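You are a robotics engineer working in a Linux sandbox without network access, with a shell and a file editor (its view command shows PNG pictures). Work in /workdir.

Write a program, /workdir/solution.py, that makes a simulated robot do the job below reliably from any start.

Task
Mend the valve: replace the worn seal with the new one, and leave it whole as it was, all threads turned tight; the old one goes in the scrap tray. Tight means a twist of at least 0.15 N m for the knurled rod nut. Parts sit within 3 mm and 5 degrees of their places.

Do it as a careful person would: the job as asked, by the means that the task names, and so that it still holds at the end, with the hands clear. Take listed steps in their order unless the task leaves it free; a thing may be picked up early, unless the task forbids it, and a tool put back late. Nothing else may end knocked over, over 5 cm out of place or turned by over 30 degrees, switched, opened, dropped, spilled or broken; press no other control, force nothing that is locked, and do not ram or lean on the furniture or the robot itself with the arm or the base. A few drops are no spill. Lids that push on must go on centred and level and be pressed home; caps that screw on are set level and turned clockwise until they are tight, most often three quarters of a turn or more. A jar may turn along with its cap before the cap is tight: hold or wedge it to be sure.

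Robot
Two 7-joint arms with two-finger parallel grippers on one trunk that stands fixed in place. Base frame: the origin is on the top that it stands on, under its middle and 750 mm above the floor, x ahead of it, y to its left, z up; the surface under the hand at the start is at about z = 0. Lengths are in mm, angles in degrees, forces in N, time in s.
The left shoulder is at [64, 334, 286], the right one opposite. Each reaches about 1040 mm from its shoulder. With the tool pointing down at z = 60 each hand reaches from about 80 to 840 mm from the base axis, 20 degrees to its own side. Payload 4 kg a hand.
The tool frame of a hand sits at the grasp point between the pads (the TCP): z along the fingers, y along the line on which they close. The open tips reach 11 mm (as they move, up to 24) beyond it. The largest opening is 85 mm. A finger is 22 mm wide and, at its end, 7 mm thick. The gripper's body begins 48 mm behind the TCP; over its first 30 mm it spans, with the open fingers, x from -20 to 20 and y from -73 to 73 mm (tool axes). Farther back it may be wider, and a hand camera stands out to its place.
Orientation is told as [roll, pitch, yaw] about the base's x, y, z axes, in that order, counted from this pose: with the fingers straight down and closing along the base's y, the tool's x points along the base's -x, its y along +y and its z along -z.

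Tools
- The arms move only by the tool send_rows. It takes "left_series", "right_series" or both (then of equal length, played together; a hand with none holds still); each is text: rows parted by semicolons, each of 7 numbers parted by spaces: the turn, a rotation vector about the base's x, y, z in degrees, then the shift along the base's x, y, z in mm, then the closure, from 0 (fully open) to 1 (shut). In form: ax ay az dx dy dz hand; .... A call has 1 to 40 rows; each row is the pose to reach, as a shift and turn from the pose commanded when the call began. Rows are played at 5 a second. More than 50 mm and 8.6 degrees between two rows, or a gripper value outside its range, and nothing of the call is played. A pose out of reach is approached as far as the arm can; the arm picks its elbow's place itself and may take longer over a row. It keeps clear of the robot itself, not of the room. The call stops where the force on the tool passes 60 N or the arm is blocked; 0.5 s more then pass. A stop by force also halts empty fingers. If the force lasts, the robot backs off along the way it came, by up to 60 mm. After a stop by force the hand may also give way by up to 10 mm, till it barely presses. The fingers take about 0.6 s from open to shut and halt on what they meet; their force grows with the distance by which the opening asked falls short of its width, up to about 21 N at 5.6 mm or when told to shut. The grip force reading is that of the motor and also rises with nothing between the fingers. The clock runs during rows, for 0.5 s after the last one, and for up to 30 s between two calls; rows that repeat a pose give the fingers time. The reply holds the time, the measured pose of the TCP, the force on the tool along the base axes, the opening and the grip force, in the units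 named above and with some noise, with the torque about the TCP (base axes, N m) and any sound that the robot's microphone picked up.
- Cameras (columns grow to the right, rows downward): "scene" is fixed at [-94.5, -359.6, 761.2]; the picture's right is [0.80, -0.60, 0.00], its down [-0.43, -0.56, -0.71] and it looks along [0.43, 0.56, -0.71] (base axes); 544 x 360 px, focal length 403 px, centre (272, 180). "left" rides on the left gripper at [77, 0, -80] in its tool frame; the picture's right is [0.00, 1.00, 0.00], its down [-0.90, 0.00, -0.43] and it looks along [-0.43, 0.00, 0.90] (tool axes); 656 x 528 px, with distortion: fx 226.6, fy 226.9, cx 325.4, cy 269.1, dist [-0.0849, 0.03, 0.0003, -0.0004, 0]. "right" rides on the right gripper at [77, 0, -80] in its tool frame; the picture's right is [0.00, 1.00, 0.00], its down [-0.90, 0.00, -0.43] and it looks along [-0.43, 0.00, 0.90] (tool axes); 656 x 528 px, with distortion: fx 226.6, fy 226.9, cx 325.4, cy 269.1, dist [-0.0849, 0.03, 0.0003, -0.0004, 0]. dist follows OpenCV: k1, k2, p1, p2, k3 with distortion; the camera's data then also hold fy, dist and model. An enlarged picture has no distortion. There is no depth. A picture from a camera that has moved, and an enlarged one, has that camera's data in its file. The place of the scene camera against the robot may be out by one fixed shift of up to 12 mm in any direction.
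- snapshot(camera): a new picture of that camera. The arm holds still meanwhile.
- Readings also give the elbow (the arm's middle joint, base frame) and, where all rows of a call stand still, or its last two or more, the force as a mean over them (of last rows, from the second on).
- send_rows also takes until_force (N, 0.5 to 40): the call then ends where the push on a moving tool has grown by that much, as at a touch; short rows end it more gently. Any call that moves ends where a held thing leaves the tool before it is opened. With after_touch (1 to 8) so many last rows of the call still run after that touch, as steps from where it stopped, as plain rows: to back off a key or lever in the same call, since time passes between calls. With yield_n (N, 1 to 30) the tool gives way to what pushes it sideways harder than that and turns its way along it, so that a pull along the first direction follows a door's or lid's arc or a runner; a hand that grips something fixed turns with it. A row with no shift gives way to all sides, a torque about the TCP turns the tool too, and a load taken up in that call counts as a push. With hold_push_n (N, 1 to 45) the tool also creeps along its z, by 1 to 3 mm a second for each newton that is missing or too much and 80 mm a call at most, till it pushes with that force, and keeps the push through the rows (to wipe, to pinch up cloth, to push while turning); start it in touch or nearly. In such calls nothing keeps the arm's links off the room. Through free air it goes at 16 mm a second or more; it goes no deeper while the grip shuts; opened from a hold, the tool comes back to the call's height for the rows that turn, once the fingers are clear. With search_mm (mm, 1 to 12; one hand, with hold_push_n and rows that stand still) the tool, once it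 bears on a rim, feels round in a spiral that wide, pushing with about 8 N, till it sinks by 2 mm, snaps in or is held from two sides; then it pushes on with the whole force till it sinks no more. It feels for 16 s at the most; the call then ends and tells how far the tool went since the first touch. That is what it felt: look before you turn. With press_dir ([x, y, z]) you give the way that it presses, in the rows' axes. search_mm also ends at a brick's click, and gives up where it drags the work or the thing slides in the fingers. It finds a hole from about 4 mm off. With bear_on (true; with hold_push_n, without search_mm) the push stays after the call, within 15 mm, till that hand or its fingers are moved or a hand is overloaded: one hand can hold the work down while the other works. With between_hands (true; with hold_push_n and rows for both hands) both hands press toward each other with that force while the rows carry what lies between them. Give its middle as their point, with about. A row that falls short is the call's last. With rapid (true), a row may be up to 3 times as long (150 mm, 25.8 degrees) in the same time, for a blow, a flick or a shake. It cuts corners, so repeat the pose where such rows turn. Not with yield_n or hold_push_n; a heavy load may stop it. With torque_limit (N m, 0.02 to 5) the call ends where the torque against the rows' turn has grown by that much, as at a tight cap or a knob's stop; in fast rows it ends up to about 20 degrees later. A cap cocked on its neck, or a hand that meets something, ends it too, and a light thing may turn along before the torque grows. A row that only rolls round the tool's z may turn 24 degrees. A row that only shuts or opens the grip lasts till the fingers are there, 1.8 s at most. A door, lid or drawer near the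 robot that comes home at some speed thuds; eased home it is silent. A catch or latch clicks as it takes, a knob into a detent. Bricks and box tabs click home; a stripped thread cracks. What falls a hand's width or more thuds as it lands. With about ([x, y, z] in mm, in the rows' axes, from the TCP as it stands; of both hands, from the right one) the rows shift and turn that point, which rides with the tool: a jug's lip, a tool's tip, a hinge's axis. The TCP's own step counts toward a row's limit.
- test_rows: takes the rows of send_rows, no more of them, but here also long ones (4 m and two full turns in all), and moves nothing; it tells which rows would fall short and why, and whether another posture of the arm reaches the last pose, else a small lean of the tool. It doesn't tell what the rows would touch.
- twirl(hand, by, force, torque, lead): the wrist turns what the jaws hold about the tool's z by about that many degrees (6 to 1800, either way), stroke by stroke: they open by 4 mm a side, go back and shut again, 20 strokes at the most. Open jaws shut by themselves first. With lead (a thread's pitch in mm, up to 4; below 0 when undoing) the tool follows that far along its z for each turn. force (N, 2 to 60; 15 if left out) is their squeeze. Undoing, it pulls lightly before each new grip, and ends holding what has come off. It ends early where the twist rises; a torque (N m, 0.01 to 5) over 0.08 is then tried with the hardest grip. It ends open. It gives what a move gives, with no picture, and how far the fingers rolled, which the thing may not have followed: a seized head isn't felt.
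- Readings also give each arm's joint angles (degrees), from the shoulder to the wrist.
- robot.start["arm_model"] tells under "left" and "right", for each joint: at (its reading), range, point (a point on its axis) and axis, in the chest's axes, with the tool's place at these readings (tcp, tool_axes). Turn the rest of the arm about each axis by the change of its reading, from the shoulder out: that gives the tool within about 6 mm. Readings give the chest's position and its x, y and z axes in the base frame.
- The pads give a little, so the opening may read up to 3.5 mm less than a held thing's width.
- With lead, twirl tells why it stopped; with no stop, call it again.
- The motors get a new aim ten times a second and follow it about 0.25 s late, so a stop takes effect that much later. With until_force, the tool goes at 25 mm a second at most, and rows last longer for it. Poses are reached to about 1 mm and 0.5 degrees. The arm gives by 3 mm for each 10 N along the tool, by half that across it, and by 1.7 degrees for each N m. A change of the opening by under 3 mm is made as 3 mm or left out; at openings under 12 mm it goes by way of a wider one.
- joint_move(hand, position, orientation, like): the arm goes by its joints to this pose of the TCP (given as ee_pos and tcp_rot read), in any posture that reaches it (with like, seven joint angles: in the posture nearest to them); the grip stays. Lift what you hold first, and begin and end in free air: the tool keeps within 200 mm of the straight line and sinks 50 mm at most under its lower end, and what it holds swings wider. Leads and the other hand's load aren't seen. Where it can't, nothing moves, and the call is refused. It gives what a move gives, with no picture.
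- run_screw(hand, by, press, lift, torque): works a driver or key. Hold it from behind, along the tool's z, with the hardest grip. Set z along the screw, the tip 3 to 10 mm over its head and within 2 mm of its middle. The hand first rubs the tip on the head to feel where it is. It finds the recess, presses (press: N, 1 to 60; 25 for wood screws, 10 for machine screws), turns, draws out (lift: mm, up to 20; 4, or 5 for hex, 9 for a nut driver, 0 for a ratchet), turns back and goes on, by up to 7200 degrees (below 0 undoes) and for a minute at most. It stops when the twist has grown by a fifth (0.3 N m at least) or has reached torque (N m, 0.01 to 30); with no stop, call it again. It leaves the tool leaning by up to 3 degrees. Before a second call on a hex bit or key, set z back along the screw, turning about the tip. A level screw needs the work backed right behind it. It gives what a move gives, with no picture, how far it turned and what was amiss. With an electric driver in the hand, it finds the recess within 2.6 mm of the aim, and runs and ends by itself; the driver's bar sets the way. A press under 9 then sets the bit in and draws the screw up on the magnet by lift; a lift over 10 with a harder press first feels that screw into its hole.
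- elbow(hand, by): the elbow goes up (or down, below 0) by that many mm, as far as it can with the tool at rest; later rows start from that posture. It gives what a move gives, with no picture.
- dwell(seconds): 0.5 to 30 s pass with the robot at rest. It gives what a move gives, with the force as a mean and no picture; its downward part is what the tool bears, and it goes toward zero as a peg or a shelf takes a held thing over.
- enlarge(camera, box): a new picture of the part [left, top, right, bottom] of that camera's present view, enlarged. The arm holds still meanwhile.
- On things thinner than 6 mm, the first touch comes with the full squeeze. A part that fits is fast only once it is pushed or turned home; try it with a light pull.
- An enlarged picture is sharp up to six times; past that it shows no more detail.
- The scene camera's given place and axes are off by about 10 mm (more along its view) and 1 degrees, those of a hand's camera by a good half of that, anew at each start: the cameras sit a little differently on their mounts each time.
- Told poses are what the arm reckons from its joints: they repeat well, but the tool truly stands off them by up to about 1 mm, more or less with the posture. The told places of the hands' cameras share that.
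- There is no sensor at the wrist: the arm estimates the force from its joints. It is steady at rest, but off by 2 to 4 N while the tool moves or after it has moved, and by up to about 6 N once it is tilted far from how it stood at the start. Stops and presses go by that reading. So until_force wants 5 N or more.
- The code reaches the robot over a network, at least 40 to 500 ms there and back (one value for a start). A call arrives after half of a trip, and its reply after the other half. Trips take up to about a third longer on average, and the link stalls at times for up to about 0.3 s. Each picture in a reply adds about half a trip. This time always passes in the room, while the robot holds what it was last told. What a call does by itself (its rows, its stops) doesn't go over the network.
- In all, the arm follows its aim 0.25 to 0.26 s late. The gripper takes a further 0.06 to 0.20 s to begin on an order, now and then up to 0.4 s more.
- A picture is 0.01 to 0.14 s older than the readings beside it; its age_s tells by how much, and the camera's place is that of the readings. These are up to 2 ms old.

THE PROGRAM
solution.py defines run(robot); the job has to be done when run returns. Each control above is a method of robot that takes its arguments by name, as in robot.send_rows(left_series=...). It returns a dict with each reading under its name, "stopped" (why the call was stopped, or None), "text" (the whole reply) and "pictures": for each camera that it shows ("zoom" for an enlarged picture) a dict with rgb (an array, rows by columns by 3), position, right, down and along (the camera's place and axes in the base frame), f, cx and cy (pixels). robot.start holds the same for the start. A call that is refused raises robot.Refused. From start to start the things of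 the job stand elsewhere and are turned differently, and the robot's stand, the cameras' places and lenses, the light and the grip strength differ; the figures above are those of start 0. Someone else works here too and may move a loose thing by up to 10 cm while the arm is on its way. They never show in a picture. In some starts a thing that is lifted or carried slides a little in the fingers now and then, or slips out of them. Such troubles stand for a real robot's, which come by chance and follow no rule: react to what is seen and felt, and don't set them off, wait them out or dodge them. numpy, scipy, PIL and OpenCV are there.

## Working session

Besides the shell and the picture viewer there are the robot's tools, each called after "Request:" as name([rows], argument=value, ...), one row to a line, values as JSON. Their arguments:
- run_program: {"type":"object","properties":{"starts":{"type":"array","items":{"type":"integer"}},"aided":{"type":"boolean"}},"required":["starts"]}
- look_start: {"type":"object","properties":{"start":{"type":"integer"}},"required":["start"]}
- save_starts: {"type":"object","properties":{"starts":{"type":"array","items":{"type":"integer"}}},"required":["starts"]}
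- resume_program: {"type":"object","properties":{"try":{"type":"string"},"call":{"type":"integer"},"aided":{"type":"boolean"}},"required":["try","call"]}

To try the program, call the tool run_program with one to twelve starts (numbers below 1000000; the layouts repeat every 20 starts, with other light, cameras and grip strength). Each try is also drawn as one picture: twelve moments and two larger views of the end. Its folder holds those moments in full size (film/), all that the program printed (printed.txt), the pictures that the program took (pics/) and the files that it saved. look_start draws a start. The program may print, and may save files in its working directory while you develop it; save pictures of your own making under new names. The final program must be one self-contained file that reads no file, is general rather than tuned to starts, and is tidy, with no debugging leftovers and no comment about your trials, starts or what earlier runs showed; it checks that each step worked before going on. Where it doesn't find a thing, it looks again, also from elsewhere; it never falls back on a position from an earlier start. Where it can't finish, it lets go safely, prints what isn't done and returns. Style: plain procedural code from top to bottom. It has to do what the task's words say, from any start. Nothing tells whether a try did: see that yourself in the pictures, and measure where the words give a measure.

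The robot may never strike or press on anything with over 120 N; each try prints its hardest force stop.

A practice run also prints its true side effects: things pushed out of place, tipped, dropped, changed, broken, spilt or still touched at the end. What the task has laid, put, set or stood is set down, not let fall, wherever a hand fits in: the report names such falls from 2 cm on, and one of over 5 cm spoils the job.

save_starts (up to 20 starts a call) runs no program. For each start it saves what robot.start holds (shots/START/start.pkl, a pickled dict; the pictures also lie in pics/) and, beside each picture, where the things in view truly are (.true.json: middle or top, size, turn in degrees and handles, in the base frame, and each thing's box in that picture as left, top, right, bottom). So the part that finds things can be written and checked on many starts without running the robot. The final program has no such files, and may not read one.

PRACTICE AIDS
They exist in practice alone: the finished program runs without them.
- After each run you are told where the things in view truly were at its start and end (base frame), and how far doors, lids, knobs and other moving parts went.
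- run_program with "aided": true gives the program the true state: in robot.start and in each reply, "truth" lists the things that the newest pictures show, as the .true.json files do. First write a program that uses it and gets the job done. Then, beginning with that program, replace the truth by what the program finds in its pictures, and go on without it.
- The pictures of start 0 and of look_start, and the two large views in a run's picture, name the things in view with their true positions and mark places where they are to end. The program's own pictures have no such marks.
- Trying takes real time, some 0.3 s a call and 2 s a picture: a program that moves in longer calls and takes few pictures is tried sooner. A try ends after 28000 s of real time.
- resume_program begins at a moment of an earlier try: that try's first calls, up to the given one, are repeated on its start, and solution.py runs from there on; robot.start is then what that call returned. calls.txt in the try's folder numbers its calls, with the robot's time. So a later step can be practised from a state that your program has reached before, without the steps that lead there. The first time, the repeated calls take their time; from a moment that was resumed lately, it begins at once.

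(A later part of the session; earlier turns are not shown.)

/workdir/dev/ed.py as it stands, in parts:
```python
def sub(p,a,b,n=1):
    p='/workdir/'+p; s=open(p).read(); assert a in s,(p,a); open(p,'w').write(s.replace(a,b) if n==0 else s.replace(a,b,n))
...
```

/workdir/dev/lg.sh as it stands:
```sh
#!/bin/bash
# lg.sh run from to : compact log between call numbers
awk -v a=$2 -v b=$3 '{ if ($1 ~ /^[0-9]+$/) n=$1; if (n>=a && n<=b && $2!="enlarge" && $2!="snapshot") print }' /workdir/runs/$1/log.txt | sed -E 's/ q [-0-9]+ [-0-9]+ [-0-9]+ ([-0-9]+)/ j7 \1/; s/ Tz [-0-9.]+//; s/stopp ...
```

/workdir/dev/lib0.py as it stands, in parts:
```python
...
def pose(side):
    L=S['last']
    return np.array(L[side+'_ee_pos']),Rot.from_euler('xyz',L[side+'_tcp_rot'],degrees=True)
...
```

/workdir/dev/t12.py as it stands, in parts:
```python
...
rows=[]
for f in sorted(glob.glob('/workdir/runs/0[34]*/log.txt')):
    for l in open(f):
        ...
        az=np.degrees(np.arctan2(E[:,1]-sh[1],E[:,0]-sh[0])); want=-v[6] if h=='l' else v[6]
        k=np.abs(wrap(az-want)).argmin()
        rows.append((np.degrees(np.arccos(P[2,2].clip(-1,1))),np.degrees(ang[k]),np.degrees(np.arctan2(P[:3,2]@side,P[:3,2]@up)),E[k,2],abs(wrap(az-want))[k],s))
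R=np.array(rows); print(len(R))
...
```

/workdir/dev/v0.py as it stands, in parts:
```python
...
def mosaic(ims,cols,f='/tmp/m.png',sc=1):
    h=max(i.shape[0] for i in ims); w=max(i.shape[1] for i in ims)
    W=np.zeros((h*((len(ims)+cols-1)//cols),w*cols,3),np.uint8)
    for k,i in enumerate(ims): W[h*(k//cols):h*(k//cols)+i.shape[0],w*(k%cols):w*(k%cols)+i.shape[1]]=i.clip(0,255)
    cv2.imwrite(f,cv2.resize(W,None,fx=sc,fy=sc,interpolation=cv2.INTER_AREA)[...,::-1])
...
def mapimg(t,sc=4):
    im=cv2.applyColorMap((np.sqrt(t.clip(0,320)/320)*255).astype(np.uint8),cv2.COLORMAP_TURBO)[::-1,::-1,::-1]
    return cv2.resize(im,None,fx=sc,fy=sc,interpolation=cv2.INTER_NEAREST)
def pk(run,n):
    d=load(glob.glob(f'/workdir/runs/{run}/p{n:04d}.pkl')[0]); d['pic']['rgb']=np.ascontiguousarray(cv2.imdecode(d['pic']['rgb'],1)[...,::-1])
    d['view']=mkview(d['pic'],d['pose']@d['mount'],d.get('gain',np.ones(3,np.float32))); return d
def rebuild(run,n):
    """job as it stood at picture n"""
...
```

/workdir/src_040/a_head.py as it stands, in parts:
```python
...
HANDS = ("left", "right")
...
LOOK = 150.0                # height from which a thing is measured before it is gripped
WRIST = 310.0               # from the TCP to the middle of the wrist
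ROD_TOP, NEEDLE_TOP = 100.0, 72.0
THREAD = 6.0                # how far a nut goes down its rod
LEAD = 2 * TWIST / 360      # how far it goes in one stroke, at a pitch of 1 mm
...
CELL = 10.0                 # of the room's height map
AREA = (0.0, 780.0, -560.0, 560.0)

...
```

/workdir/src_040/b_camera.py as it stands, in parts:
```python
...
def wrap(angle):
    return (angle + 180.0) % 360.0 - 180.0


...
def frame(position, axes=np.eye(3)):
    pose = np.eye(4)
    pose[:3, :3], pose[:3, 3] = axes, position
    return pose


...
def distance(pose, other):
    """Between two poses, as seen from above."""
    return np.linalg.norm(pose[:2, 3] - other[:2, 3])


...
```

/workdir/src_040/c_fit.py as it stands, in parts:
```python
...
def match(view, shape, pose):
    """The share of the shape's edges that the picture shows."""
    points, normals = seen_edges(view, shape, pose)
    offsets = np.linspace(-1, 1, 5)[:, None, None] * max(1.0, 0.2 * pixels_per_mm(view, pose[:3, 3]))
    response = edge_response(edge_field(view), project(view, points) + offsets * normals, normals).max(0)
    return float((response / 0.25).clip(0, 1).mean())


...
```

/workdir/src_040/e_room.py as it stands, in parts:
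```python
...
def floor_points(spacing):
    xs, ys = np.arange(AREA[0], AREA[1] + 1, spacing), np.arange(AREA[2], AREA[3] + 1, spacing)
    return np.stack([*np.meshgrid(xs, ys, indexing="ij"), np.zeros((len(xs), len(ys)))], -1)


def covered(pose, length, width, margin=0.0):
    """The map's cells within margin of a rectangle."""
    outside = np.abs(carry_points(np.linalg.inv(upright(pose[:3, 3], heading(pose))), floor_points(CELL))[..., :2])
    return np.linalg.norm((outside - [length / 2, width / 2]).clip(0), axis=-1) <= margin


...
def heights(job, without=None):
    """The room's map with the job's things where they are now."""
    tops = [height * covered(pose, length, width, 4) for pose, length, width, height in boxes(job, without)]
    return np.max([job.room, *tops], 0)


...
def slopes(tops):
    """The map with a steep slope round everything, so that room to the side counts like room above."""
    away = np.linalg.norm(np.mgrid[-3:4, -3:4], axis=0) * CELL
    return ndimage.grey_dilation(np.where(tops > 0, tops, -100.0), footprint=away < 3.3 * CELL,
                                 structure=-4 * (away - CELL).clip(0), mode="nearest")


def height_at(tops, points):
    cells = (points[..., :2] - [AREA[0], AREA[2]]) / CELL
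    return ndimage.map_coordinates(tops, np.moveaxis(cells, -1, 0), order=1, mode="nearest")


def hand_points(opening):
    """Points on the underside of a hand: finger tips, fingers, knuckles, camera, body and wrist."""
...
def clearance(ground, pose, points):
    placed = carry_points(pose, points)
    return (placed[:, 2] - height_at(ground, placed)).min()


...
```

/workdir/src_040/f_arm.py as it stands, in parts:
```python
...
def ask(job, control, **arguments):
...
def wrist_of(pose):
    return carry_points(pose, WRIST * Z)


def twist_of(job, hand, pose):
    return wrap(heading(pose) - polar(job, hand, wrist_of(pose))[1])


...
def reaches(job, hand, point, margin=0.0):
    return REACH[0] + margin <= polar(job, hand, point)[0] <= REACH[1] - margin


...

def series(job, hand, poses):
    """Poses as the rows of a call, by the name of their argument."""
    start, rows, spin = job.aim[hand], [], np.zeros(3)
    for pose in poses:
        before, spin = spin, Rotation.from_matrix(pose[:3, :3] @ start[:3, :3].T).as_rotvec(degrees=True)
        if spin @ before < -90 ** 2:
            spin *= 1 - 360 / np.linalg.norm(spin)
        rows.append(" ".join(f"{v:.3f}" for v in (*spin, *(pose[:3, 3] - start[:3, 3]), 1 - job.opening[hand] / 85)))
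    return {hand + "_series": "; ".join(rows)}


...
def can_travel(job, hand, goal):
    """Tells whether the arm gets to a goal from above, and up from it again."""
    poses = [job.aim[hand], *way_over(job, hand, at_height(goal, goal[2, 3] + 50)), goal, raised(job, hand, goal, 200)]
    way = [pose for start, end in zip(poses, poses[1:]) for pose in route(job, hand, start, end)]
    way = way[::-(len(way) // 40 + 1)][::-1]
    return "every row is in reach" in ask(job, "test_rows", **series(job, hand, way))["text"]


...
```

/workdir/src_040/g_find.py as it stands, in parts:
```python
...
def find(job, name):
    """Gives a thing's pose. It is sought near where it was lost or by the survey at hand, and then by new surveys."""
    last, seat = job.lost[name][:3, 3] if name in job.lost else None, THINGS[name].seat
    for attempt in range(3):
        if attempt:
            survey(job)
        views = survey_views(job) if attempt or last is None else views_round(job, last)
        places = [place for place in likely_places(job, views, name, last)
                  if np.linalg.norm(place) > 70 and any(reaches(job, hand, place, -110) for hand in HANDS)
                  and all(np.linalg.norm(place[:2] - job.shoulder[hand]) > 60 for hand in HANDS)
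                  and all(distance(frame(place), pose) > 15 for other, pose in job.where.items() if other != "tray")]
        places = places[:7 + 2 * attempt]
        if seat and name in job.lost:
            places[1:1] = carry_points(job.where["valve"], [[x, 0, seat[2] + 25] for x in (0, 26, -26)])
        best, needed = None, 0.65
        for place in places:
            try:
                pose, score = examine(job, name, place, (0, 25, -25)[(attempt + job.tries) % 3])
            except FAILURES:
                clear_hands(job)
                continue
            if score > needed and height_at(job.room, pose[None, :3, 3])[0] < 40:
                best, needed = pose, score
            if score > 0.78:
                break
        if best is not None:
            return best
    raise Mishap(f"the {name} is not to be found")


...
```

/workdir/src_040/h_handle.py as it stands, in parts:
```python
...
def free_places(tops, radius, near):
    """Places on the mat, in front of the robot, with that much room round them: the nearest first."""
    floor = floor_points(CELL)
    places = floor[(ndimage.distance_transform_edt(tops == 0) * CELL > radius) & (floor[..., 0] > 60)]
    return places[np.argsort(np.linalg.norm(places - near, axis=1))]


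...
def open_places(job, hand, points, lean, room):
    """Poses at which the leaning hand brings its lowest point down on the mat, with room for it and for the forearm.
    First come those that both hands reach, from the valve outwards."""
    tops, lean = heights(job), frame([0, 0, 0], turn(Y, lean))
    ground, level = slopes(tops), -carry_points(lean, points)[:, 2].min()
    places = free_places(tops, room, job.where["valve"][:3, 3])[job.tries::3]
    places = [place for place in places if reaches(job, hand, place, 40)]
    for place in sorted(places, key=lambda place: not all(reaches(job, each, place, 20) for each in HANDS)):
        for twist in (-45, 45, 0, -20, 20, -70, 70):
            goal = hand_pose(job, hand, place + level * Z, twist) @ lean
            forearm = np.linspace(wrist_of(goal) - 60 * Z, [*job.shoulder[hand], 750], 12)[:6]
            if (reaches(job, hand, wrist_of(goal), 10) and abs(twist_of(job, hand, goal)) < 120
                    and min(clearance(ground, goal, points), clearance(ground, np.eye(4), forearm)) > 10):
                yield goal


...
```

View /tmp/m.png

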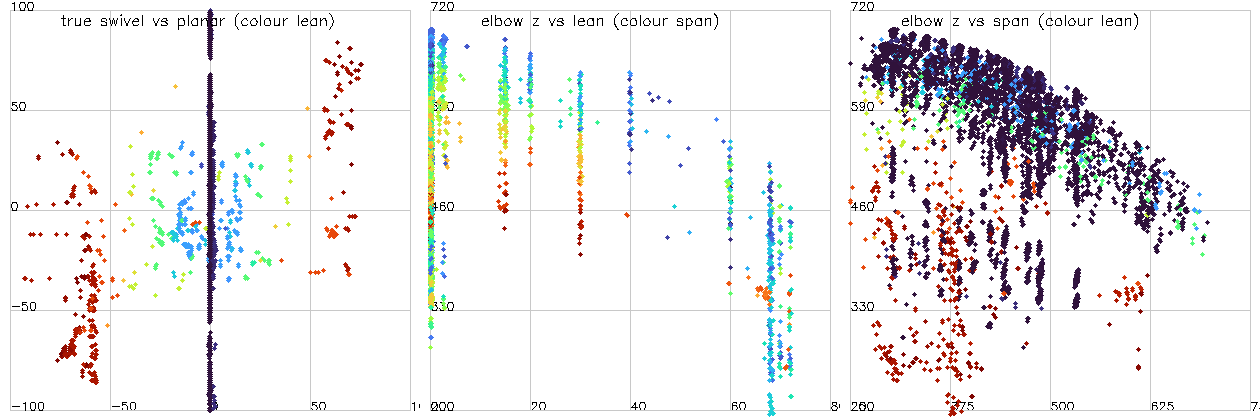

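```bash
cd /workdir; python3 - <<'P'
s=open('dev/t12.py').read()
s=s.replace("        k=np.abs(wrap(az-want)).argmin()\n","""        ua=(E-sh)/421; h2=np.cross(Z,ua); h2/=np.linalg.norm(h2,axis=1,keepdims=True); n=np.cross(ua,w-E); n/=np.linalg.norm(n,axis=1,keepdims=True)+1e-9
        q3=np.degrees(np.arccos((n*h2).sum(1).clip(-1,1)))
        k=(np.abs(wrap(az-want))+0.5*np.abs(q3-abs(v[7]))).argmin()
""")
open('dev/t12.py','w').write(s)
P
python3 dev/t12.py
```

```text
14268
```

View /tmp/m.png

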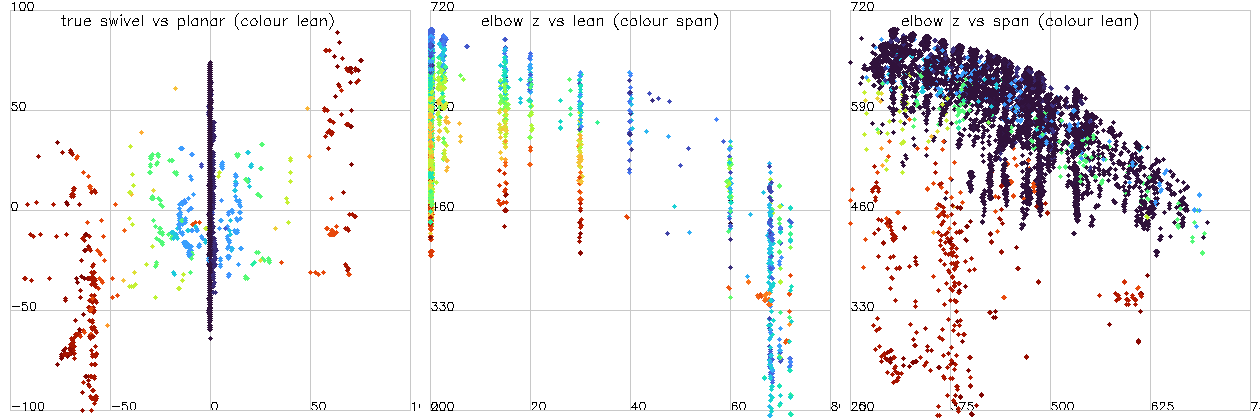

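```bash
cd /workdir; bash dev/lg.sh 041_start350 455 535 170 | grep -v "^[0-9]* [lr] t\|join"; echo; bash dev/lg.sh 041_start352 630 710 170 | grep -v "^[0-9]* [lr] t\|join"
```

```text
456 r until_=8 t1162 | 513.8 -548.5 39.9 | 0.2 0.0 49.1 F -0.4 0.6 0.3 w 28.9 0.0 j7 -106
>> take_hold right piston
>> check_grip
  fit 512.91 -548.51 0.00 y4.2 -> 513.35 -548.90 0.38 y4.2 q0.75
  look piston OK 
  grip -0.66 0.08 -39.72 y-44.9 t0.1
459 test every row is in reach
## DROP piston 534 -440 48
!! MISHAP tipped
>> recover
>> free_hands
>> put_right piston
>> find piston
>> examine piston
  seen at 564 -380 0 : 566 -393 14 tilt 0 s0.93 []
>> survey
>> examine piston
  seen at 560 -376 0 : 565 -393 14 tilt 0 s0.86 []
>> survey
>> examine piston
  seen at 560 -376 0 : 565 -393 14 tilt 0 s0.94 []
!! MISHAP the piston is not to be found
>> recover
>> free_hands

>> put_right piston
>> find piston
>> examine piston
  seen at 240 22 86 : 236 20 106 tilt 60 s-0.00 []
>> examine piston
  seen at 240 -4 86 : 245 -1 106 tilt 60 s-0.00 []
>> examine piston
  seen at 240 48 86 : 234 48 106 tilt 60 s-0.00 []
>> survey
>> examine piston
  seen at 264 20 0 : 237 26 26 tilt 60 s-0.00 []
>> examine piston
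  seen at 240 22 86 : 243 39 101 tilt 90 s-0.00 []
>> examine piston
  seen at 240 -4 86 : 243 -0 106 tilt 60 s-0.00 []
>> examine piston
  seen at 240 48 86 : 231 48 106 tilt 60 s-0.00 []
>> survey
>> examine piston
  seen at 264 24 0 : 267 38 26 tilt 60 s-0.00 []
>> examine piston
  seen at 240 22 86 : 236 22 106 tilt 60 s-0.00 []
>> examine piston
  seen at 240 -4 86 : 236 -1 106 tilt 60 s-0.00 []
>> examine piston
  seen at 240 48 86 : 232 47 106 tilt 60 s-0.00 []
!! MISHAP the piston is not to be found
>> recover
>> free_hands
```

```bash
cd /workdir; cat > /tmp/a.py <<'P'
exec(open('/workdir/dev/v0.py').read())
job=rebuild('041_start350',480)
im=mapimg(job.room,5).copy()
p=[565,-393]; cv2.circle(im,(int((AREA[3]-p[1])*.5),int((AREA[1]-p[0])*.5)),5,(255,255,255),-1)
print(height_at(job.room,np.array([[565,-393,0.]])))
ns=sorted(int(f[-8:-4]) for f in glob.glob('/workdir/runs/041_start350/p*.pkl') if 465<int(f[-8:-4])<490); print(ns)
mosaic([im]+[pk('041_start350',n)['pic']['rgb'] for n in ns[:5]],3,sc=0.7)
P
python3 /tmp/a.py
```

```text
[160.]
[472, 474, 476, 478, 481, 485, 488]
```

View /tmp/m.png

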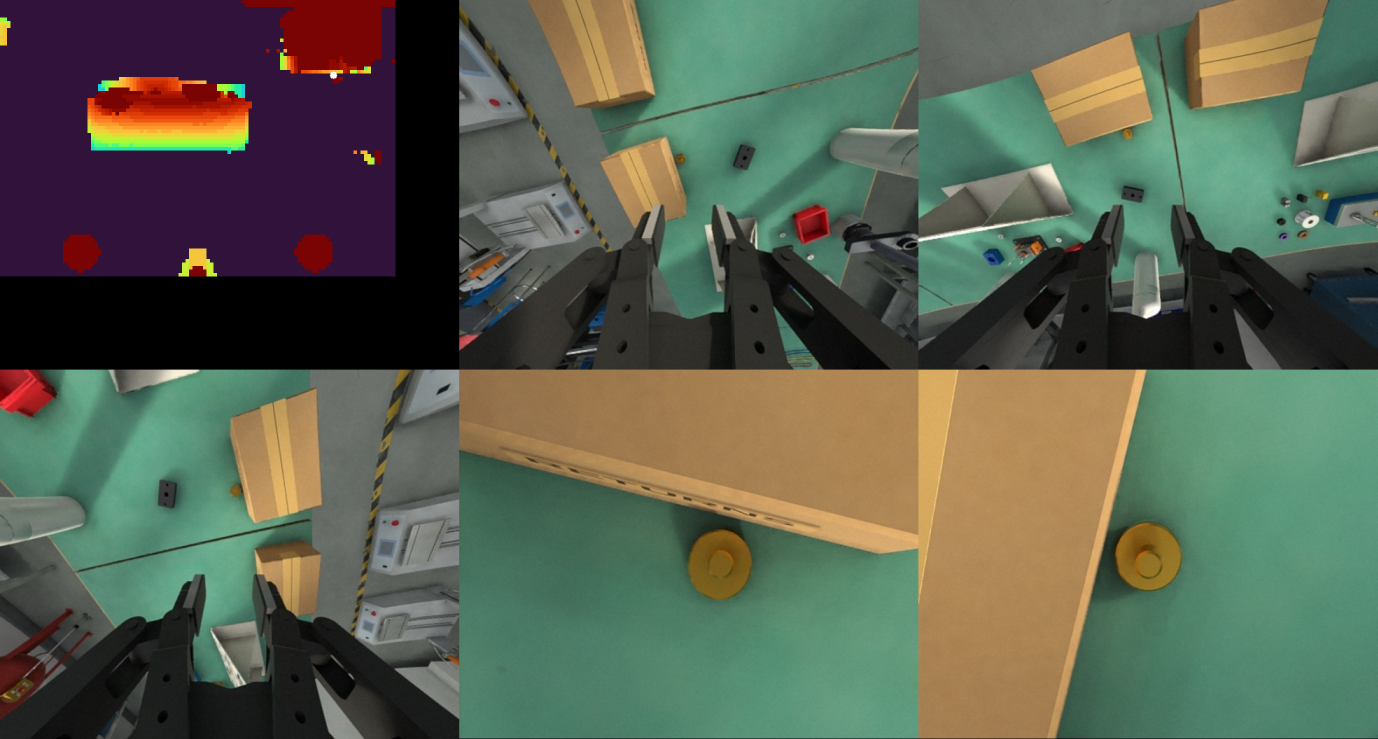

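```bash
cd /workdir; python3 - <<'P'
exec(open('/workdir/dev/ed.py').read())
sub('src/a_head.py','WRIST = 310.0               # from the TCP to the middle of the wrist\n','WRIST = 310.0               # from the TCP to the middle of the wrist\nUPPER_ARM, FOREARM, SHOULDER_HEIGHT = 421.0, 314.0, 286.0\n')
sub('src/a_head.py','AREA = (0.0, 780.0, -560.0, 560.0)','AREA = (0.0, 780.0, -700.0, 700.0)')
sub('src/g_find.py','height_at(job.room, pose[None, :3, 3])[0] < 40','job.room[covered(pose, 0, 0, 25)].min(initial=40) < 40')
sub('src/f_arm.py','''def series(job, hand, poses):''','''def arm_has_room(job, hand, pose, ground):
    """Tells whether the arm is clear of everything, with its elbow up or swung out to where the hand leans."""
    shoulder, wrist = np.r_[job.shoulder[hand], SHOULDER_HEIGHT], wrist_of(pose)
    span = np.linalg.norm(wrist - shoulder)
    line, along = (wrist - shoulder) / span, min(UPPER_ARM, (span ** 2 + UPPER_ARM ** 2 - FOREARM ** 2) / (2 * span))
    outs = np.cross(line, np.cross(np.linspace(Z, 1.2 * pose[:3, 2] - 0.2 * Z, 4), line))
    outs *= np.sqrt(UPPER_ARM ** 2 - along ** 2) / np.linalg.norm(outs, axis=1, keepdims=True)
    elbows = shoulder + along * line + outs
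    limbs = np.vstack([np.linspace(shoulder, elbows, 13)[5:], np.linspace(elbows, wrist, 9)]).reshape(-1, 1, 3)
    return clearance(ground, np.eye(4), np.vstack(limbs + 30 * np.array([X, -X, Y, -Y]) - 50 * Z)) > 0


def series(job, hand, poses):''')
sub('src/f_arm.py','''    way = way[::-(len(way) // 40 + 1)][::-1]
    return "every row is in reach" in ask(job, "test_rows", **series(job, hand, way))["text"]''','''    way, ground = way[::-(len(way) // 40 + 1)][::-1], slopes(heights(job))
    return (all(pose[2, 2] > 0.8 or arm_has_room(job, hand, pose, ground) for pose in way)
            and "every row is in reach" in ask(job, "test_rows", **series(job, hand, way))["text"])''')
sub('src/h_handle.py','''            forearm = np.linspace(wrist_of(goal) - 60 * Z, [*job.shoulder[hand], 750], 12)[:6]
            if (reaches(job, hand, wrist_of(goal), 10) and abs(twist_of(job, hand, goal)) < 120
                    and min(clearance(ground, goal, points), clearance(ground, np.eye(4), forearm)) > 10):''','''            if (reaches(job, hand, wrist_of(goal), 10) and abs(twist_of(job, hand, goal)) < 120
                    and clearance(ground, goal, points) > 10 and arm_has_room(job, hand, goal, ground)):''')
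sub('src/h_handle.py','with room for it and for the forearm.','with room for it and for the arm.')
P
cat > dev/t13.py <<'P'
exec(open('/workdir/dev/v0.py').read())
import os
job=rebuild('041_start342',254); g=slopes(heights(job))
mk=lambda p,r: frame(p,Rotation.from_euler('xyz',r,True).as_matrix())
print('hits:',arm_has_room(job,'left',mk([509,-113,89],[.7,71.7,-153.5]),g),arm_has_room(job,'left',mk([452.5,-175,95],[-3.5,59.8,52.2]),g))
runs=[r.split('/')[-1] for r in sorted(glob.glob('/workdir/runs/03[0278]_*')+glob.glob('/workdir/runs/02[19]_*')+glob.glob('/workdir/runs/040_*')) if os.path.exists(r+'/log.txt')]
seen={}; ims=[]
for run in runs: seen[int(run.split('start')[1])%20]=run
for lay,run in sorted(seen.items()):
    try: job=rebuild(run,240)
    except Exception as e: print(lay,run,repr(e)); continue
    im=mapimg(heights(job),3).copy(); out=[]; t=time.time()
    for hand,col in zip(HANDS,((255,255,255),(255,120,255))):
        for lean in (68,40):
            G=list(itertools.islice(open_places(job,hand,hand_points(50),lean,35),400)); out.append((hand[0],lean,len(G),round(min([distance(x,job.where['valve']) for x in G]+[999]))))
            if lean==68:
                for x in G: cv2.circle(im,(int((AREA[3]-x[1,3])*.3),int((AREA[1]-x[0,3])*.3)),1,col,-1)
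    print(lay,run,out,'%.1f s'%(time.time()-t)); cv2.putText(im,str(lay),(4,230),0,0.7,(255,255,255),2); ims.append(im)
mosaic(ims,4,sc=0.85)
P
python3 dev/t13.py
```

```text
hits: False False
0 040_start380 [('l', 68, 363, 366), ('l', 40, 400, 212), ('r', 68, 201, 457), ('r', 40, 400, 140)] 1.2 s
1 040_start381 [('l', 68, 400, 218), ('l', 40, 400, 199), ('r', 68, 223, 429), ('r', 40, 400, 136)] 1.1 s
2 040_start382 [('l', 68, 0, 999), ('l', 40, 202, 143), ('r', 68, 0, 999), ('r', 40, 302, 130)] 1.1 s
3 040_start383 [('l', 68, 400, 310), ('l', 40, 400, 279), ('r', 68, 194, 450), ('r', 40, 400, 131)] 1.0 s
4 040_start384 [('l', 68, 400, 312), ('l', 40, 400, 102), ('r', 68, 384, 209), ('r', 40, 400, 115)] 1.1 s
5 040_start385 [('l', 68, 400, 218), ('l', 40, 400, 149), ('r', 68, 400, 313), ('r', 40, 400, 114)] 1.1 s
6 038_start366 [('l', 68, 400, 225), ('l', 40, 400, 122), ('r', 68, 400, 356), ('r', 40, 400, 112)] 1.0 s
7 038_start327 [('l', 68, 400, 296), ('l', 40, 400, 132), ('r', 68, 80, 684), ('r', 40, 150, 123)] 0.9 s
8 038_start328 [('l', 68, 400, 200), ('l', 40, 400, 151), ('r', 68, 271, 347), ('r', 40, 400, 165)] 1.1 s
9 038_start329 [('l', 68, 400, 207), ('l', 40, 400, 169), ('r', 68, 131, 668), ('r', 40, 400, 141)] 1.0 s
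10 032_start250 [('l', 68, 400, 281), ('l', 40, 400, 271), ('r', 68, 225, 609), ('r', 40, 343, 130)] 1.1 s
11 032_start251 [('l', 68, 400, 323), ('l', 40, 400, 112), ('r', 68, 105, 682), ('r', 40, 285, 135)] 1.1 s
12 032_start252 [('l', 68, 176, 384), ('l', 40, 400, 151), ('r', 68, 78, 427), ('r', 40, 400, 113)] 1.1 s
13 037_start253 [('l', 68, 400, 428), ('l', 40, 400, 175), ('r', 68, 400, 288), ('r', 40, 400, 137)] 1.1 s
14 037_start254 [('l', 68, 400, 410), ('l', 40, 400, 383), ('r', 68, 388, 299), ('r', 40, 400, 137)] 1.1 s
15 030_start215 [('l', 68, 400, 163), ('l', 40, 400, 127), ('r', 68, 295, 418), ('r', 40, 400, 130)] 1.1 s
16 037_start256 [('l', 68, 400, 299), ('l', 40, 400, 268), ('r', 68, 254, 393), ('r', 40, 400, 141)] 1.0 s
17 037_start317 [('l', 68, 400, 227), ('l', 40, 400, 146), ('r', 68, 400, 450), ('r', 40, 400, 129)] 1.0 s
18 037_start338 [('l', 68, 400, 233), ('l', 40, 400, 211), ('r', 68, 123, 343), ('r', 40, 400, 132)] 1.0 s
19 037_start319 [('l', 68, 393, 406), ('l', 40, 400, 108), ('r', 68, 254, 254), ('r', 40, 400, 153)] 1.2 s
```

View /tmp/m.png

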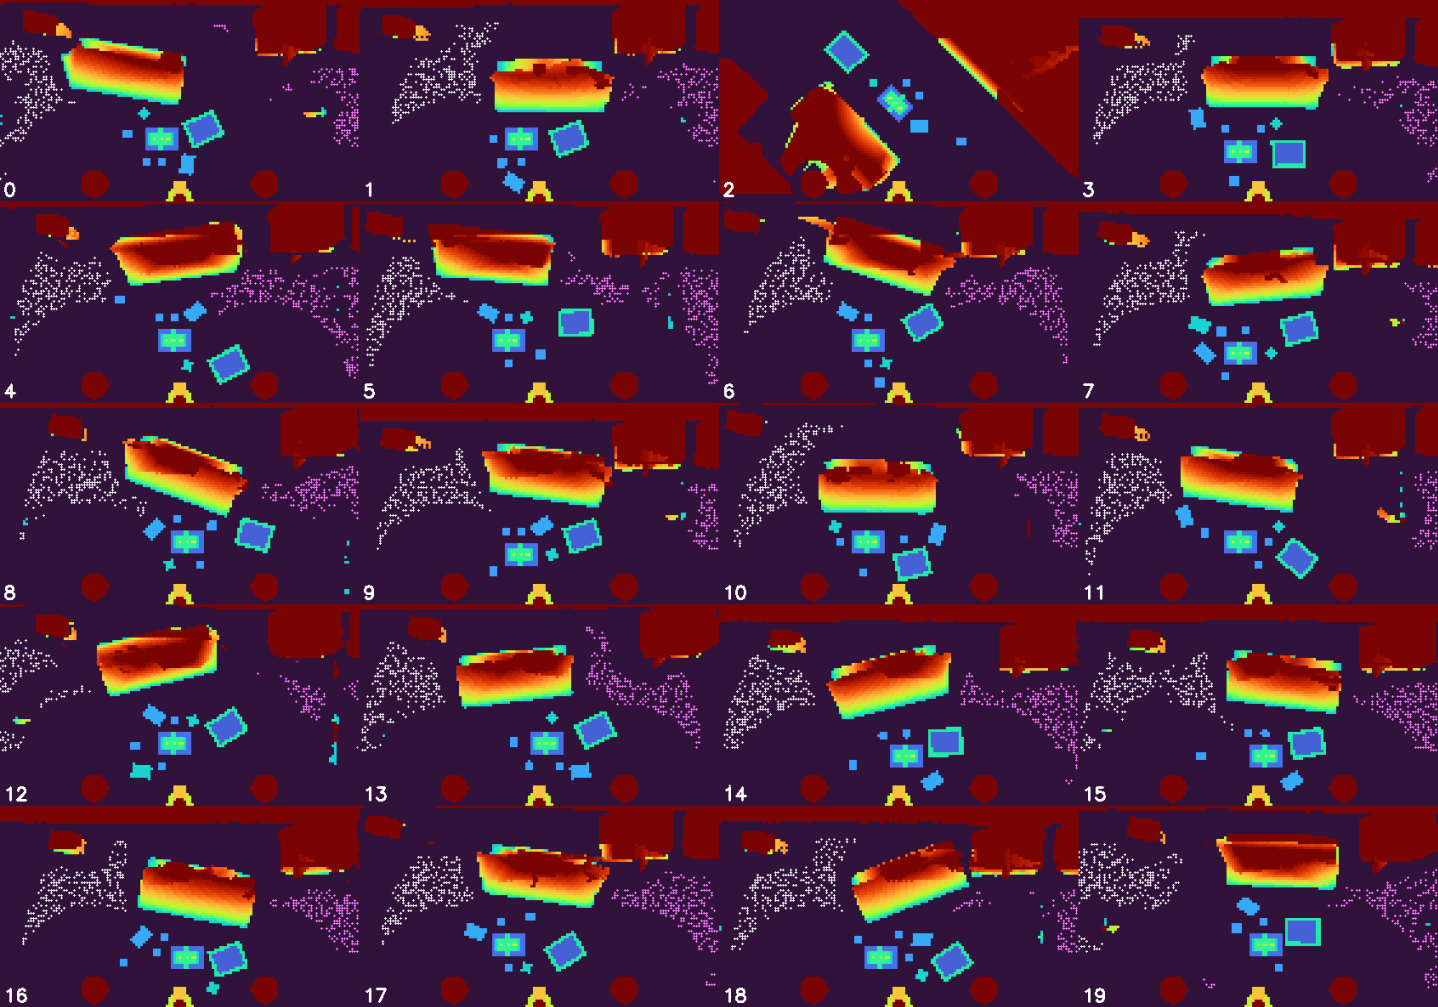

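```bash
cd /workdir; cat > dev/t14.py <<'P'
exec(open('/workdir/dev/v0.py').read())
import re,os
tot=[]
for f in sorted(glob.glob('/workdir/runs/0[34]*/log.txt')):
    run=f.split('/')[-2]; job=None
    for l in open(f):
        m=re.match(r'(\d+) send ([lr]) until_=7 .*?\| (\S+) (\S+) (\S+) \| (\S+) (\S+) (\S+) F .* q (\S+) (\S+) (\S+) (\S+)',l)
        if not m: continue
        v=[float(x) for x in m.groups()[2:]]; h={'l':'left','r':'right'}[m.group(2)]
        if v[4]<35: continue
        P=frame(v[:3],Rotation.from_euler('xyz',v[3:6],True).as_matrix())
        if job is None: job=rebuild(run,200); g=slopes(job.room)
        ok=arm_has_room(job,h,P,g); ok2=arm_has_room(job,h,P,slopes(np.where(job.room>400,job.room,job.room.clip(0,270))))
        tot.append((ok,ok2))
        if not ok: print(run,m.group(1),h,np.round(v[:6]).astype(int),v[6:],ok2)
print(len(tot),np.mean(tot,0))
P
python3 dev/t14.py
```

```text
031_start220 1034 right [ 470 -240   46   -1   68  122] [64.0, 16.0, 58.0, -165.0] False
031_start220 1067 left [ 500 -130   45    0   68  178] [70.0, -2.0, 103.0, -161.0] False
031_start230 229 right [ 440 -330   20    0   68  135] [95.0, 56.0, 32.0, -150.0] False
039_start352 978 left [400 340  38   0  68 112] [-84.0, -48.0, -10.0, 131.0] False
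040_start382 279 right [ 520   19   80    0   68 -123] [-22.0, -61.0, 9.0, 74.0] False
040_start382 316 right [ 530 -100   28    0   68 -174] [58.0, 14.0, -37.0, -27.0] False
041_start358 803 right [ 360 -200   20    0   68  -86] [-60.0, -46.0, -10.0, 135.0] False
64 [0.890625 0.890625]
```

```bash
cd /workdir; python3 - <<'P'
exec(open('/workdir/dev/ed.py').read())
sub('src/h_handle.py','''    """Places on the mat, in front of the robot, with that much room round them: the nearest first."""
    floor = floor_points(CELL)
    places = floor[(ndimage.distance_transform_edt(tops == 0) * CELL > radius) & (floor[..., 0] > 60)]
''','''    """Places on the mat, well inside the map, with that much room round them: the nearest first."""
    floor = floor_points(CELL)
    inside = (floor[..., 0] > AREA[0] + 60) & (np.abs(floor[..., 1]) < AREA[3] - 140)
    places = floor[inside & (ndimage.distance_transform_edt(tops == 0) * CELL > radius)]
''')
P
./build.sh; python3 dev/lint.py | grep -v "shadow\|unused local"; awk 'length>120' src/*.py; ./build.sh hook x_drop; cat dev/drops.sh; df -h /workdir | tail -1
```

```text
1511 lines
unused ['NUT', 'NUT_BELOW', 'SEAL', 'run']
long []
1650 lines
#!/bin/bash
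# compact story of the drops in a run
awk '{ if ($1 ~ /^[0-9]+$/) n=$1 }
/^## DROP/ {sub(/^## DROP/,""); sub(/ base.*/,""); printf "\n[%d]%s:", n, $0}
/^## FOUND/ {printf " =%s", $NF}
/^## SEEN/ {printf " S(%s %s %s %s)", $(NF-3), $(NF-2), $(NF-1), $NF}
/^## TOOK/ {printf " T%d(%s %s %s)", n, $3, $4, $5}
/^## UNFOUND/ {printf " UNFOUND@%d", n}
/^## FAILED/ {printf " **FAILED@%d**", n}
/^Traceback/ {printf " TRACEBACK@%d", n}
/^!! MISHAP/ && !/forced drop|not to be found/ {s=$0; sub(/^!! MISHAP (the )?/,"",s); sub(/(first|second) nut |stopped in row/,"",s); if (s!=last) printf " !%d:%s", n, substr(s,1,46); else printf " !"; last=s}
END {print ""}' /workdir/runs/$1/log.txt
/dev/vda        252G   11G   71G  13% /
```

Request:
run_program(starts=[261,262,264,267,268,269,271,272])

```text
start 261: the program ran to its end; ended at 2703 s after 1161 calls; force stops 0; side effects: gv worn seal was dropped, not set down; picture: runs/042_start261/film.png
truly, at the start (base frame, mm): new seal middle [148.0, 147.0, 7.0], turned -136.0 degrees; air barrel middle [240.0, 72.0, 60.0], turned -90.0 degrees; brass piston middle [240.0, 72.0, 76.0], turned -90.0 degrees; end cover middle [240.0, 72.0, 82.0], turned -90.0 degrees; knurled rod nut middle [240.0, 98.0, 97.0], turned -90.0 degrees; knurled rod nut middle [240.0, 46.0, 97.0], turned -90.0 degrees; scrap tray top [240.0, -118.0, 4.0], turned -69.0 degrees; valve leaflet middle [443.0, -46.0, 133.0], turned -91.0 degrees; scrap tray middle [240.0, -118.0, 20.0], turned -69.0 degrees
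truly, at the end (base frame, mm): new seal middle [240.0, 72.0, 49.0], turned 180.0 degrees; air barrel middle [240.0, 72.0, 60.0], turned -90.0 degrees; brass piston middle [320.0, 228.0, 15.0], turned 81.0 degrees; end cover middle [130.0, 149.0, 8.0], turned -98.0 degrees; knurled rod nut middle [189.0, 621.0, 11.0], turned 84.0 degrees; knurled rod nut middle [150.0, 69.0, 7.0], turned 92.0 degrees; worn seal middle [222.0, 209.0, 7.0], turned -105.0 degrees; scrap tray top [240.0, -118.0, 4.0], turned -69.0 degrees; valve leaflet middle [443.0, -46.0, 133.0], turned -91.0 degrees; scrap tray middle [240.0, -118.0, 20.0], turned -69.0 degrees
FAILED _nut first nut 250 413
drops 11

start 262: the program ran to its end; ended at 2668 s after 1021 calls; force stops 0; side effects: none; picture: runs/042_start262/film.png
truly, at the start (base frame, mm): new seal middle [230.0, -244.0, 7.0], turned -143.0 degrees; air barrel middle [380.0, 13.0, 60.0], turned 45.0 degrees; brass piston middle [380.0, 13.0, 76.0], turned 45.0 degrees; end cover middle [380.0, 13.0, 82.0], turned 45.0 degrees; knurled rod nut middle [362.0, -6.0, 97.0], turned 45.0 degrees; knurled rod nut middle [399.0, 31.0, 97.0], turned 45.0 degrees; scrap tray top [581.0, 204.0, 4.0], turned 45.0 degrees; scrap tray middle [581.0, 204.0, 20.0], turned 45.0 degrees; valve leaflet middle [252.0, 208.0, 133.0], turned 43.0 degrees
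truly, at the end (base frame, mm): 
drops 8

start 264: the program ran to its end; ended at 3123 s after 1285 calls; force stops 0; side effects: none; picture: runs/042_start264/film.png
truly, at the start (base frame, mm): new seal middle [402.0, 235.0, 7.0], turned 11.0 degrees; air barrel middle [240.0, 22.0, 60.0], turned -90.0 degrees; brass piston middle [240.0, 22.0, 76.0], turned -90.0 degrees; end cover middle [240.0, 22.0, 82.0], turned -90.0 degrees; knurled rod nut middle [240.0, 48.0, 97.0], turned -90.0 degrees; knurled rod nut middle [240.0, -4.0, 97.0], turned -90.0 degrees; scrap tray top [144.0, -194.0, 4.0], turned -62.0 degrees; valve leaflet middle [576.0, -1.0, 133.0], turned -82.0 degrees; scrap tray middle [144.0, -194.0, 20.0], turned -62.0 degrees; parts box middle [690.0, 492.0, 23.0], turned -97.0 degrees
truly, at the end (base frame, mm): air barrel middle [240.0, 22.0, 60.0], turned -90.0 degrees; end cover middle [240.0, 22.0, 82.0], turned -90.0 degrees; knurled rod nut middle [330.0, 31.0, 7.0], turned 68.0 degrees; knurled rod nut middle [330.0, -40.0, 7.0], turned 140.0 degrees; worn seal middle [400.0, -21.0, 7.0], turned -116.0 degrees; scrap tray top [144.0, -194.0, 4.0], turned -62.0 degrees; valve leaflet middle [576.0, -1.0, 133.0], turned -82.0 degrees; scrap tray middle [144.0, -194.0, 20.0], turned -62.0 degrees
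drops 11

start 267: the program ran to its end; ended at 2649 s after 996 calls; force stops 0; side effects: gv worn seal on the floor; picture: runs/042_start267/film.png
truly, at the start (base frame, mm): new seal middle [275.0, 146.0, 7.0], turned 147.0 degrees; air barrel middle [190.0, 72.0, 60.0], turned -90.0 degrees; brass piston middle [190.0, 72.0, 76.0], turned -90.0 degrees; end cover middle [190.0, 72.0, 82.0], turned -90.0 degrees; knurled rod nut middle [190.0, 98.0, 97.0], turned -90.0 degrees; knurled rod nut middle [190.0, 46.0, 97.0], turned -90.0 degrees; scrap tray top [285.0, -161.0, 4.0], turned -74.0 degrees; valve leaflet middle [485.0, -18.0, 133.0], turned -84.0 degrees; scrap tray middle [285.0, -161.0, 20.0], turned -74.0 degrees
truly, at the end (base frame, mm): 
FAILED take_off worn seal 797 940
drops 8

start 268: the program ran to its end; ended at 2722 s after 938 calls; force stops 0; side effects: none; picture: runs/042_start268/film.png
truly, at the start (base frame, mm): new seal middle [303.0, -128.0, 7.0], turned -178.0 degrees; air barrel middle [240.0, -28.0, 60.0], turned -90.0 degrees; brass piston middle [240.0, -28.0, 76.0], turned -90.0 degrees; end cover middle [240.0, -28.0, 82.0], turned -90.0 degrees; knurled rod nut middle [240.0, -2.0, 97.0], turned -90.0 degrees; knurled rod nut middle [240.0, -54.0, 97.0], turned -90.0 degrees; scrap tray top [267.0, -295.0, 4.0], turned -106.0 degrees; valve leaflet middle [509.0, -17.0, 133.0], turned -111.0 degrees; scrap tray middle [267.0, -295.0, 20.0], turned -106.0 degrees; supply carton middle [665.0, -508.0, 55.0], turned -87.0 degrees
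truly, at the end (base frame, mm): 
FAILED take_off cover 712 870
drops 5

start 269: the program ran to its end; ended at 2666 s after 1193 calls; force stops 0; side effects: none; picture: runs/042_start269/film.png
truly, at the start (base frame, mm): new seal middle [127.0, 179.0, 7.0], turned 139.0 degrees; air barrel middle [190.0, 72.0, 60.0], turned -90.0 degrees; brass piston middle [190.0, 72.0, 76.0], turned -90.0 degrees; end cover middle [190.0, 72.0, 82.0], turned -90.0 degrees; knurled rod nut middle [190.0, 98.0, 97.0], turned -90.0 degrees; knurled rod nut middle [190.0, 46.0, 97.0], turned -90.0 degrees; scrap tray top [261.0, -170.0, 4.0], turned -72.0 degrees; valve leaflet middle [505.0, -33.0, 133.0], turned -98.0 degrees; scrap tray middle [261.0, -170.0, 20.0], turned -72.0 degrees; supply carton middle [615.0, -408.0, 55.0], turned -87.0 degrees; parts box middle [640.0, 542.0, 23.0], turned -97.0 degrees
truly, at the end (base frame, mm): new seal middle [127.0, 179.0, 7.0], turned 139.0 degrees; air barrel middle [140.0, -60.0, 14.0], turned -18.0 degrees; brass piston middle [284.0, 138.0, 15.0], turned -11.0 degrees; end cover middle [300.0, 0.0, 8.0], turned -99.0 degrees; knurled rod nut middle [280.0, 70.0, 7.0], turned 71.0 degrees; knurled rod nut middle [131.0, -241.0, 7.0], turned 83.0 degrees; worn seal middle [310.0, 199.0, 7.0], turned -54.0 degrees; scrap tray top [261.0, -170.0, 4.0], turned -72.0 degrees; valve leaflet middle [505.0, -33.0, 133.0], turned -98.0 degrees; scrap tray middle [261.0, -170.0, 20.0], turned -72.0 degrees; supply carton middle [615.0, -408.0, 55.0], turned -87.0 degrees
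FAILED take_off second nut 154 1001
drops 5

start 271: the program ran to its end; ended at 4011 s after 1741 calls; force stops 0; side effects: none; picture: runs/042_start271/film.png
truly, at the start (base frame, mm): new seal middle [273.0, 212.0, 7.0], turned -11.0 degrees; air barrel middle [240.0, 72.0, 60.0], turned -90.0 degrees; brass piston middle [240.0, 72.0, 76.0], turned -90.0 degrees; end cover middle [240.0, 72.0, 82.0], turned -90.0 degrees; knurled rod nut middle [240.0, 98.0, 97.0], turned -90.0 degrees; knurled rod nut middle [240.0, 46.0, 97.0], turned -90.0 degrees; scrap tray top [175.0, -152.0, 4.0], turned -129.0 degrees; valve leaflet middle [486.0, 68.0, 133.0], turned -99.0 degrees; scrap tray middle [175.0, -152.0, 20.0], turned -129.0 degrees
truly, at the end (base frame, mm): new seal middle [240.0, 72.0, 49.0], turned -84.0 degrees; air barrel middle [138.0, 149.0, 14.0], turned 125.0 degrees; brass piston middle [138.0, -10.0, 15.0], turned -15.0 degrees; end cover middle [250.0, 287.0, 8.0], turned -87.0 degrees; knurled rod nut middle [240.0, -41.0, 7.0], turned -12.0 degrees; knurled rod nut middle [289.0, -91.0, 7.0], turned -95.0 degrees; worn seal middle [311.0, -169.0, 7.0], turned 101.0 degrees; scrap tray top [175.0, -152.0, 4.0], turned -129.0 degrees; scrap tray middle [175.0, -152.0, 20.0], turned -129.0 degrees; valve leaflet middle [486.0, 68.0, 133.0], turned -99.0 degrees
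drops 9

start 272: the program ran to its end; ended at 2986 s after 1142 calls; force stops 0; side effects: none; picture: runs/042_start272/film.png
truly, at the start (base frame, mm): new seal middle [230.0, 177.0, 7.0], turned -143.0 degrees; air barrel middle [240.0, 22.0, 60.0], turned -90.0 degrees; brass piston middle [240.0, 22.0, 76.0], turned -90.0 degrees; end cover middle [240.0, 22.0, 82.0], turned -90.0 degrees; knurled rod nut middle [240.0, 48.0, 97.0], turned -90.0 degrees; knurled rod nut middle [240.0, -4.0, 97.0], turned -90.0 degrees; scrap tray top [301.0, -184.0, 4.0], turned -58.0 degrees; scrap tray middle [301.0, -184.0, 20.0], turned -58.0 degrees; valve leaflet middle [563.0, 91.0, 133.0], turned -77.0 degrees
truly, at the end (base frame, mm): new seal middle [230.0, 177.0, 7.0], turned -143.0 degrees; air barrel middle [240.0, 22.0, 60.0], turned -90.0 degrees; brass piston middle [140.0, 70.0, 15.0], turned -161.0 degrees; end cover middle [350.0, 89.0, 8.0], turned -124.0 degrees; knurled rod nut middle [330.0, 0.0, 7.0], turned -101.0 degrees; knurled rod nut middle [598.0, -345.0, 11.0], turned -40.0 degrees; scrap tray top [301.0, -184.0, 4.0], turned -58.0 degrees; scrap tray middle [301.0, -184.0, 20.0], turned -58.0 degrees; valve leaflet middle [563.0, 91.0, 133.0], turned -77.0 degrees
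FAILED take_off first nut 81 289
drops 5
```

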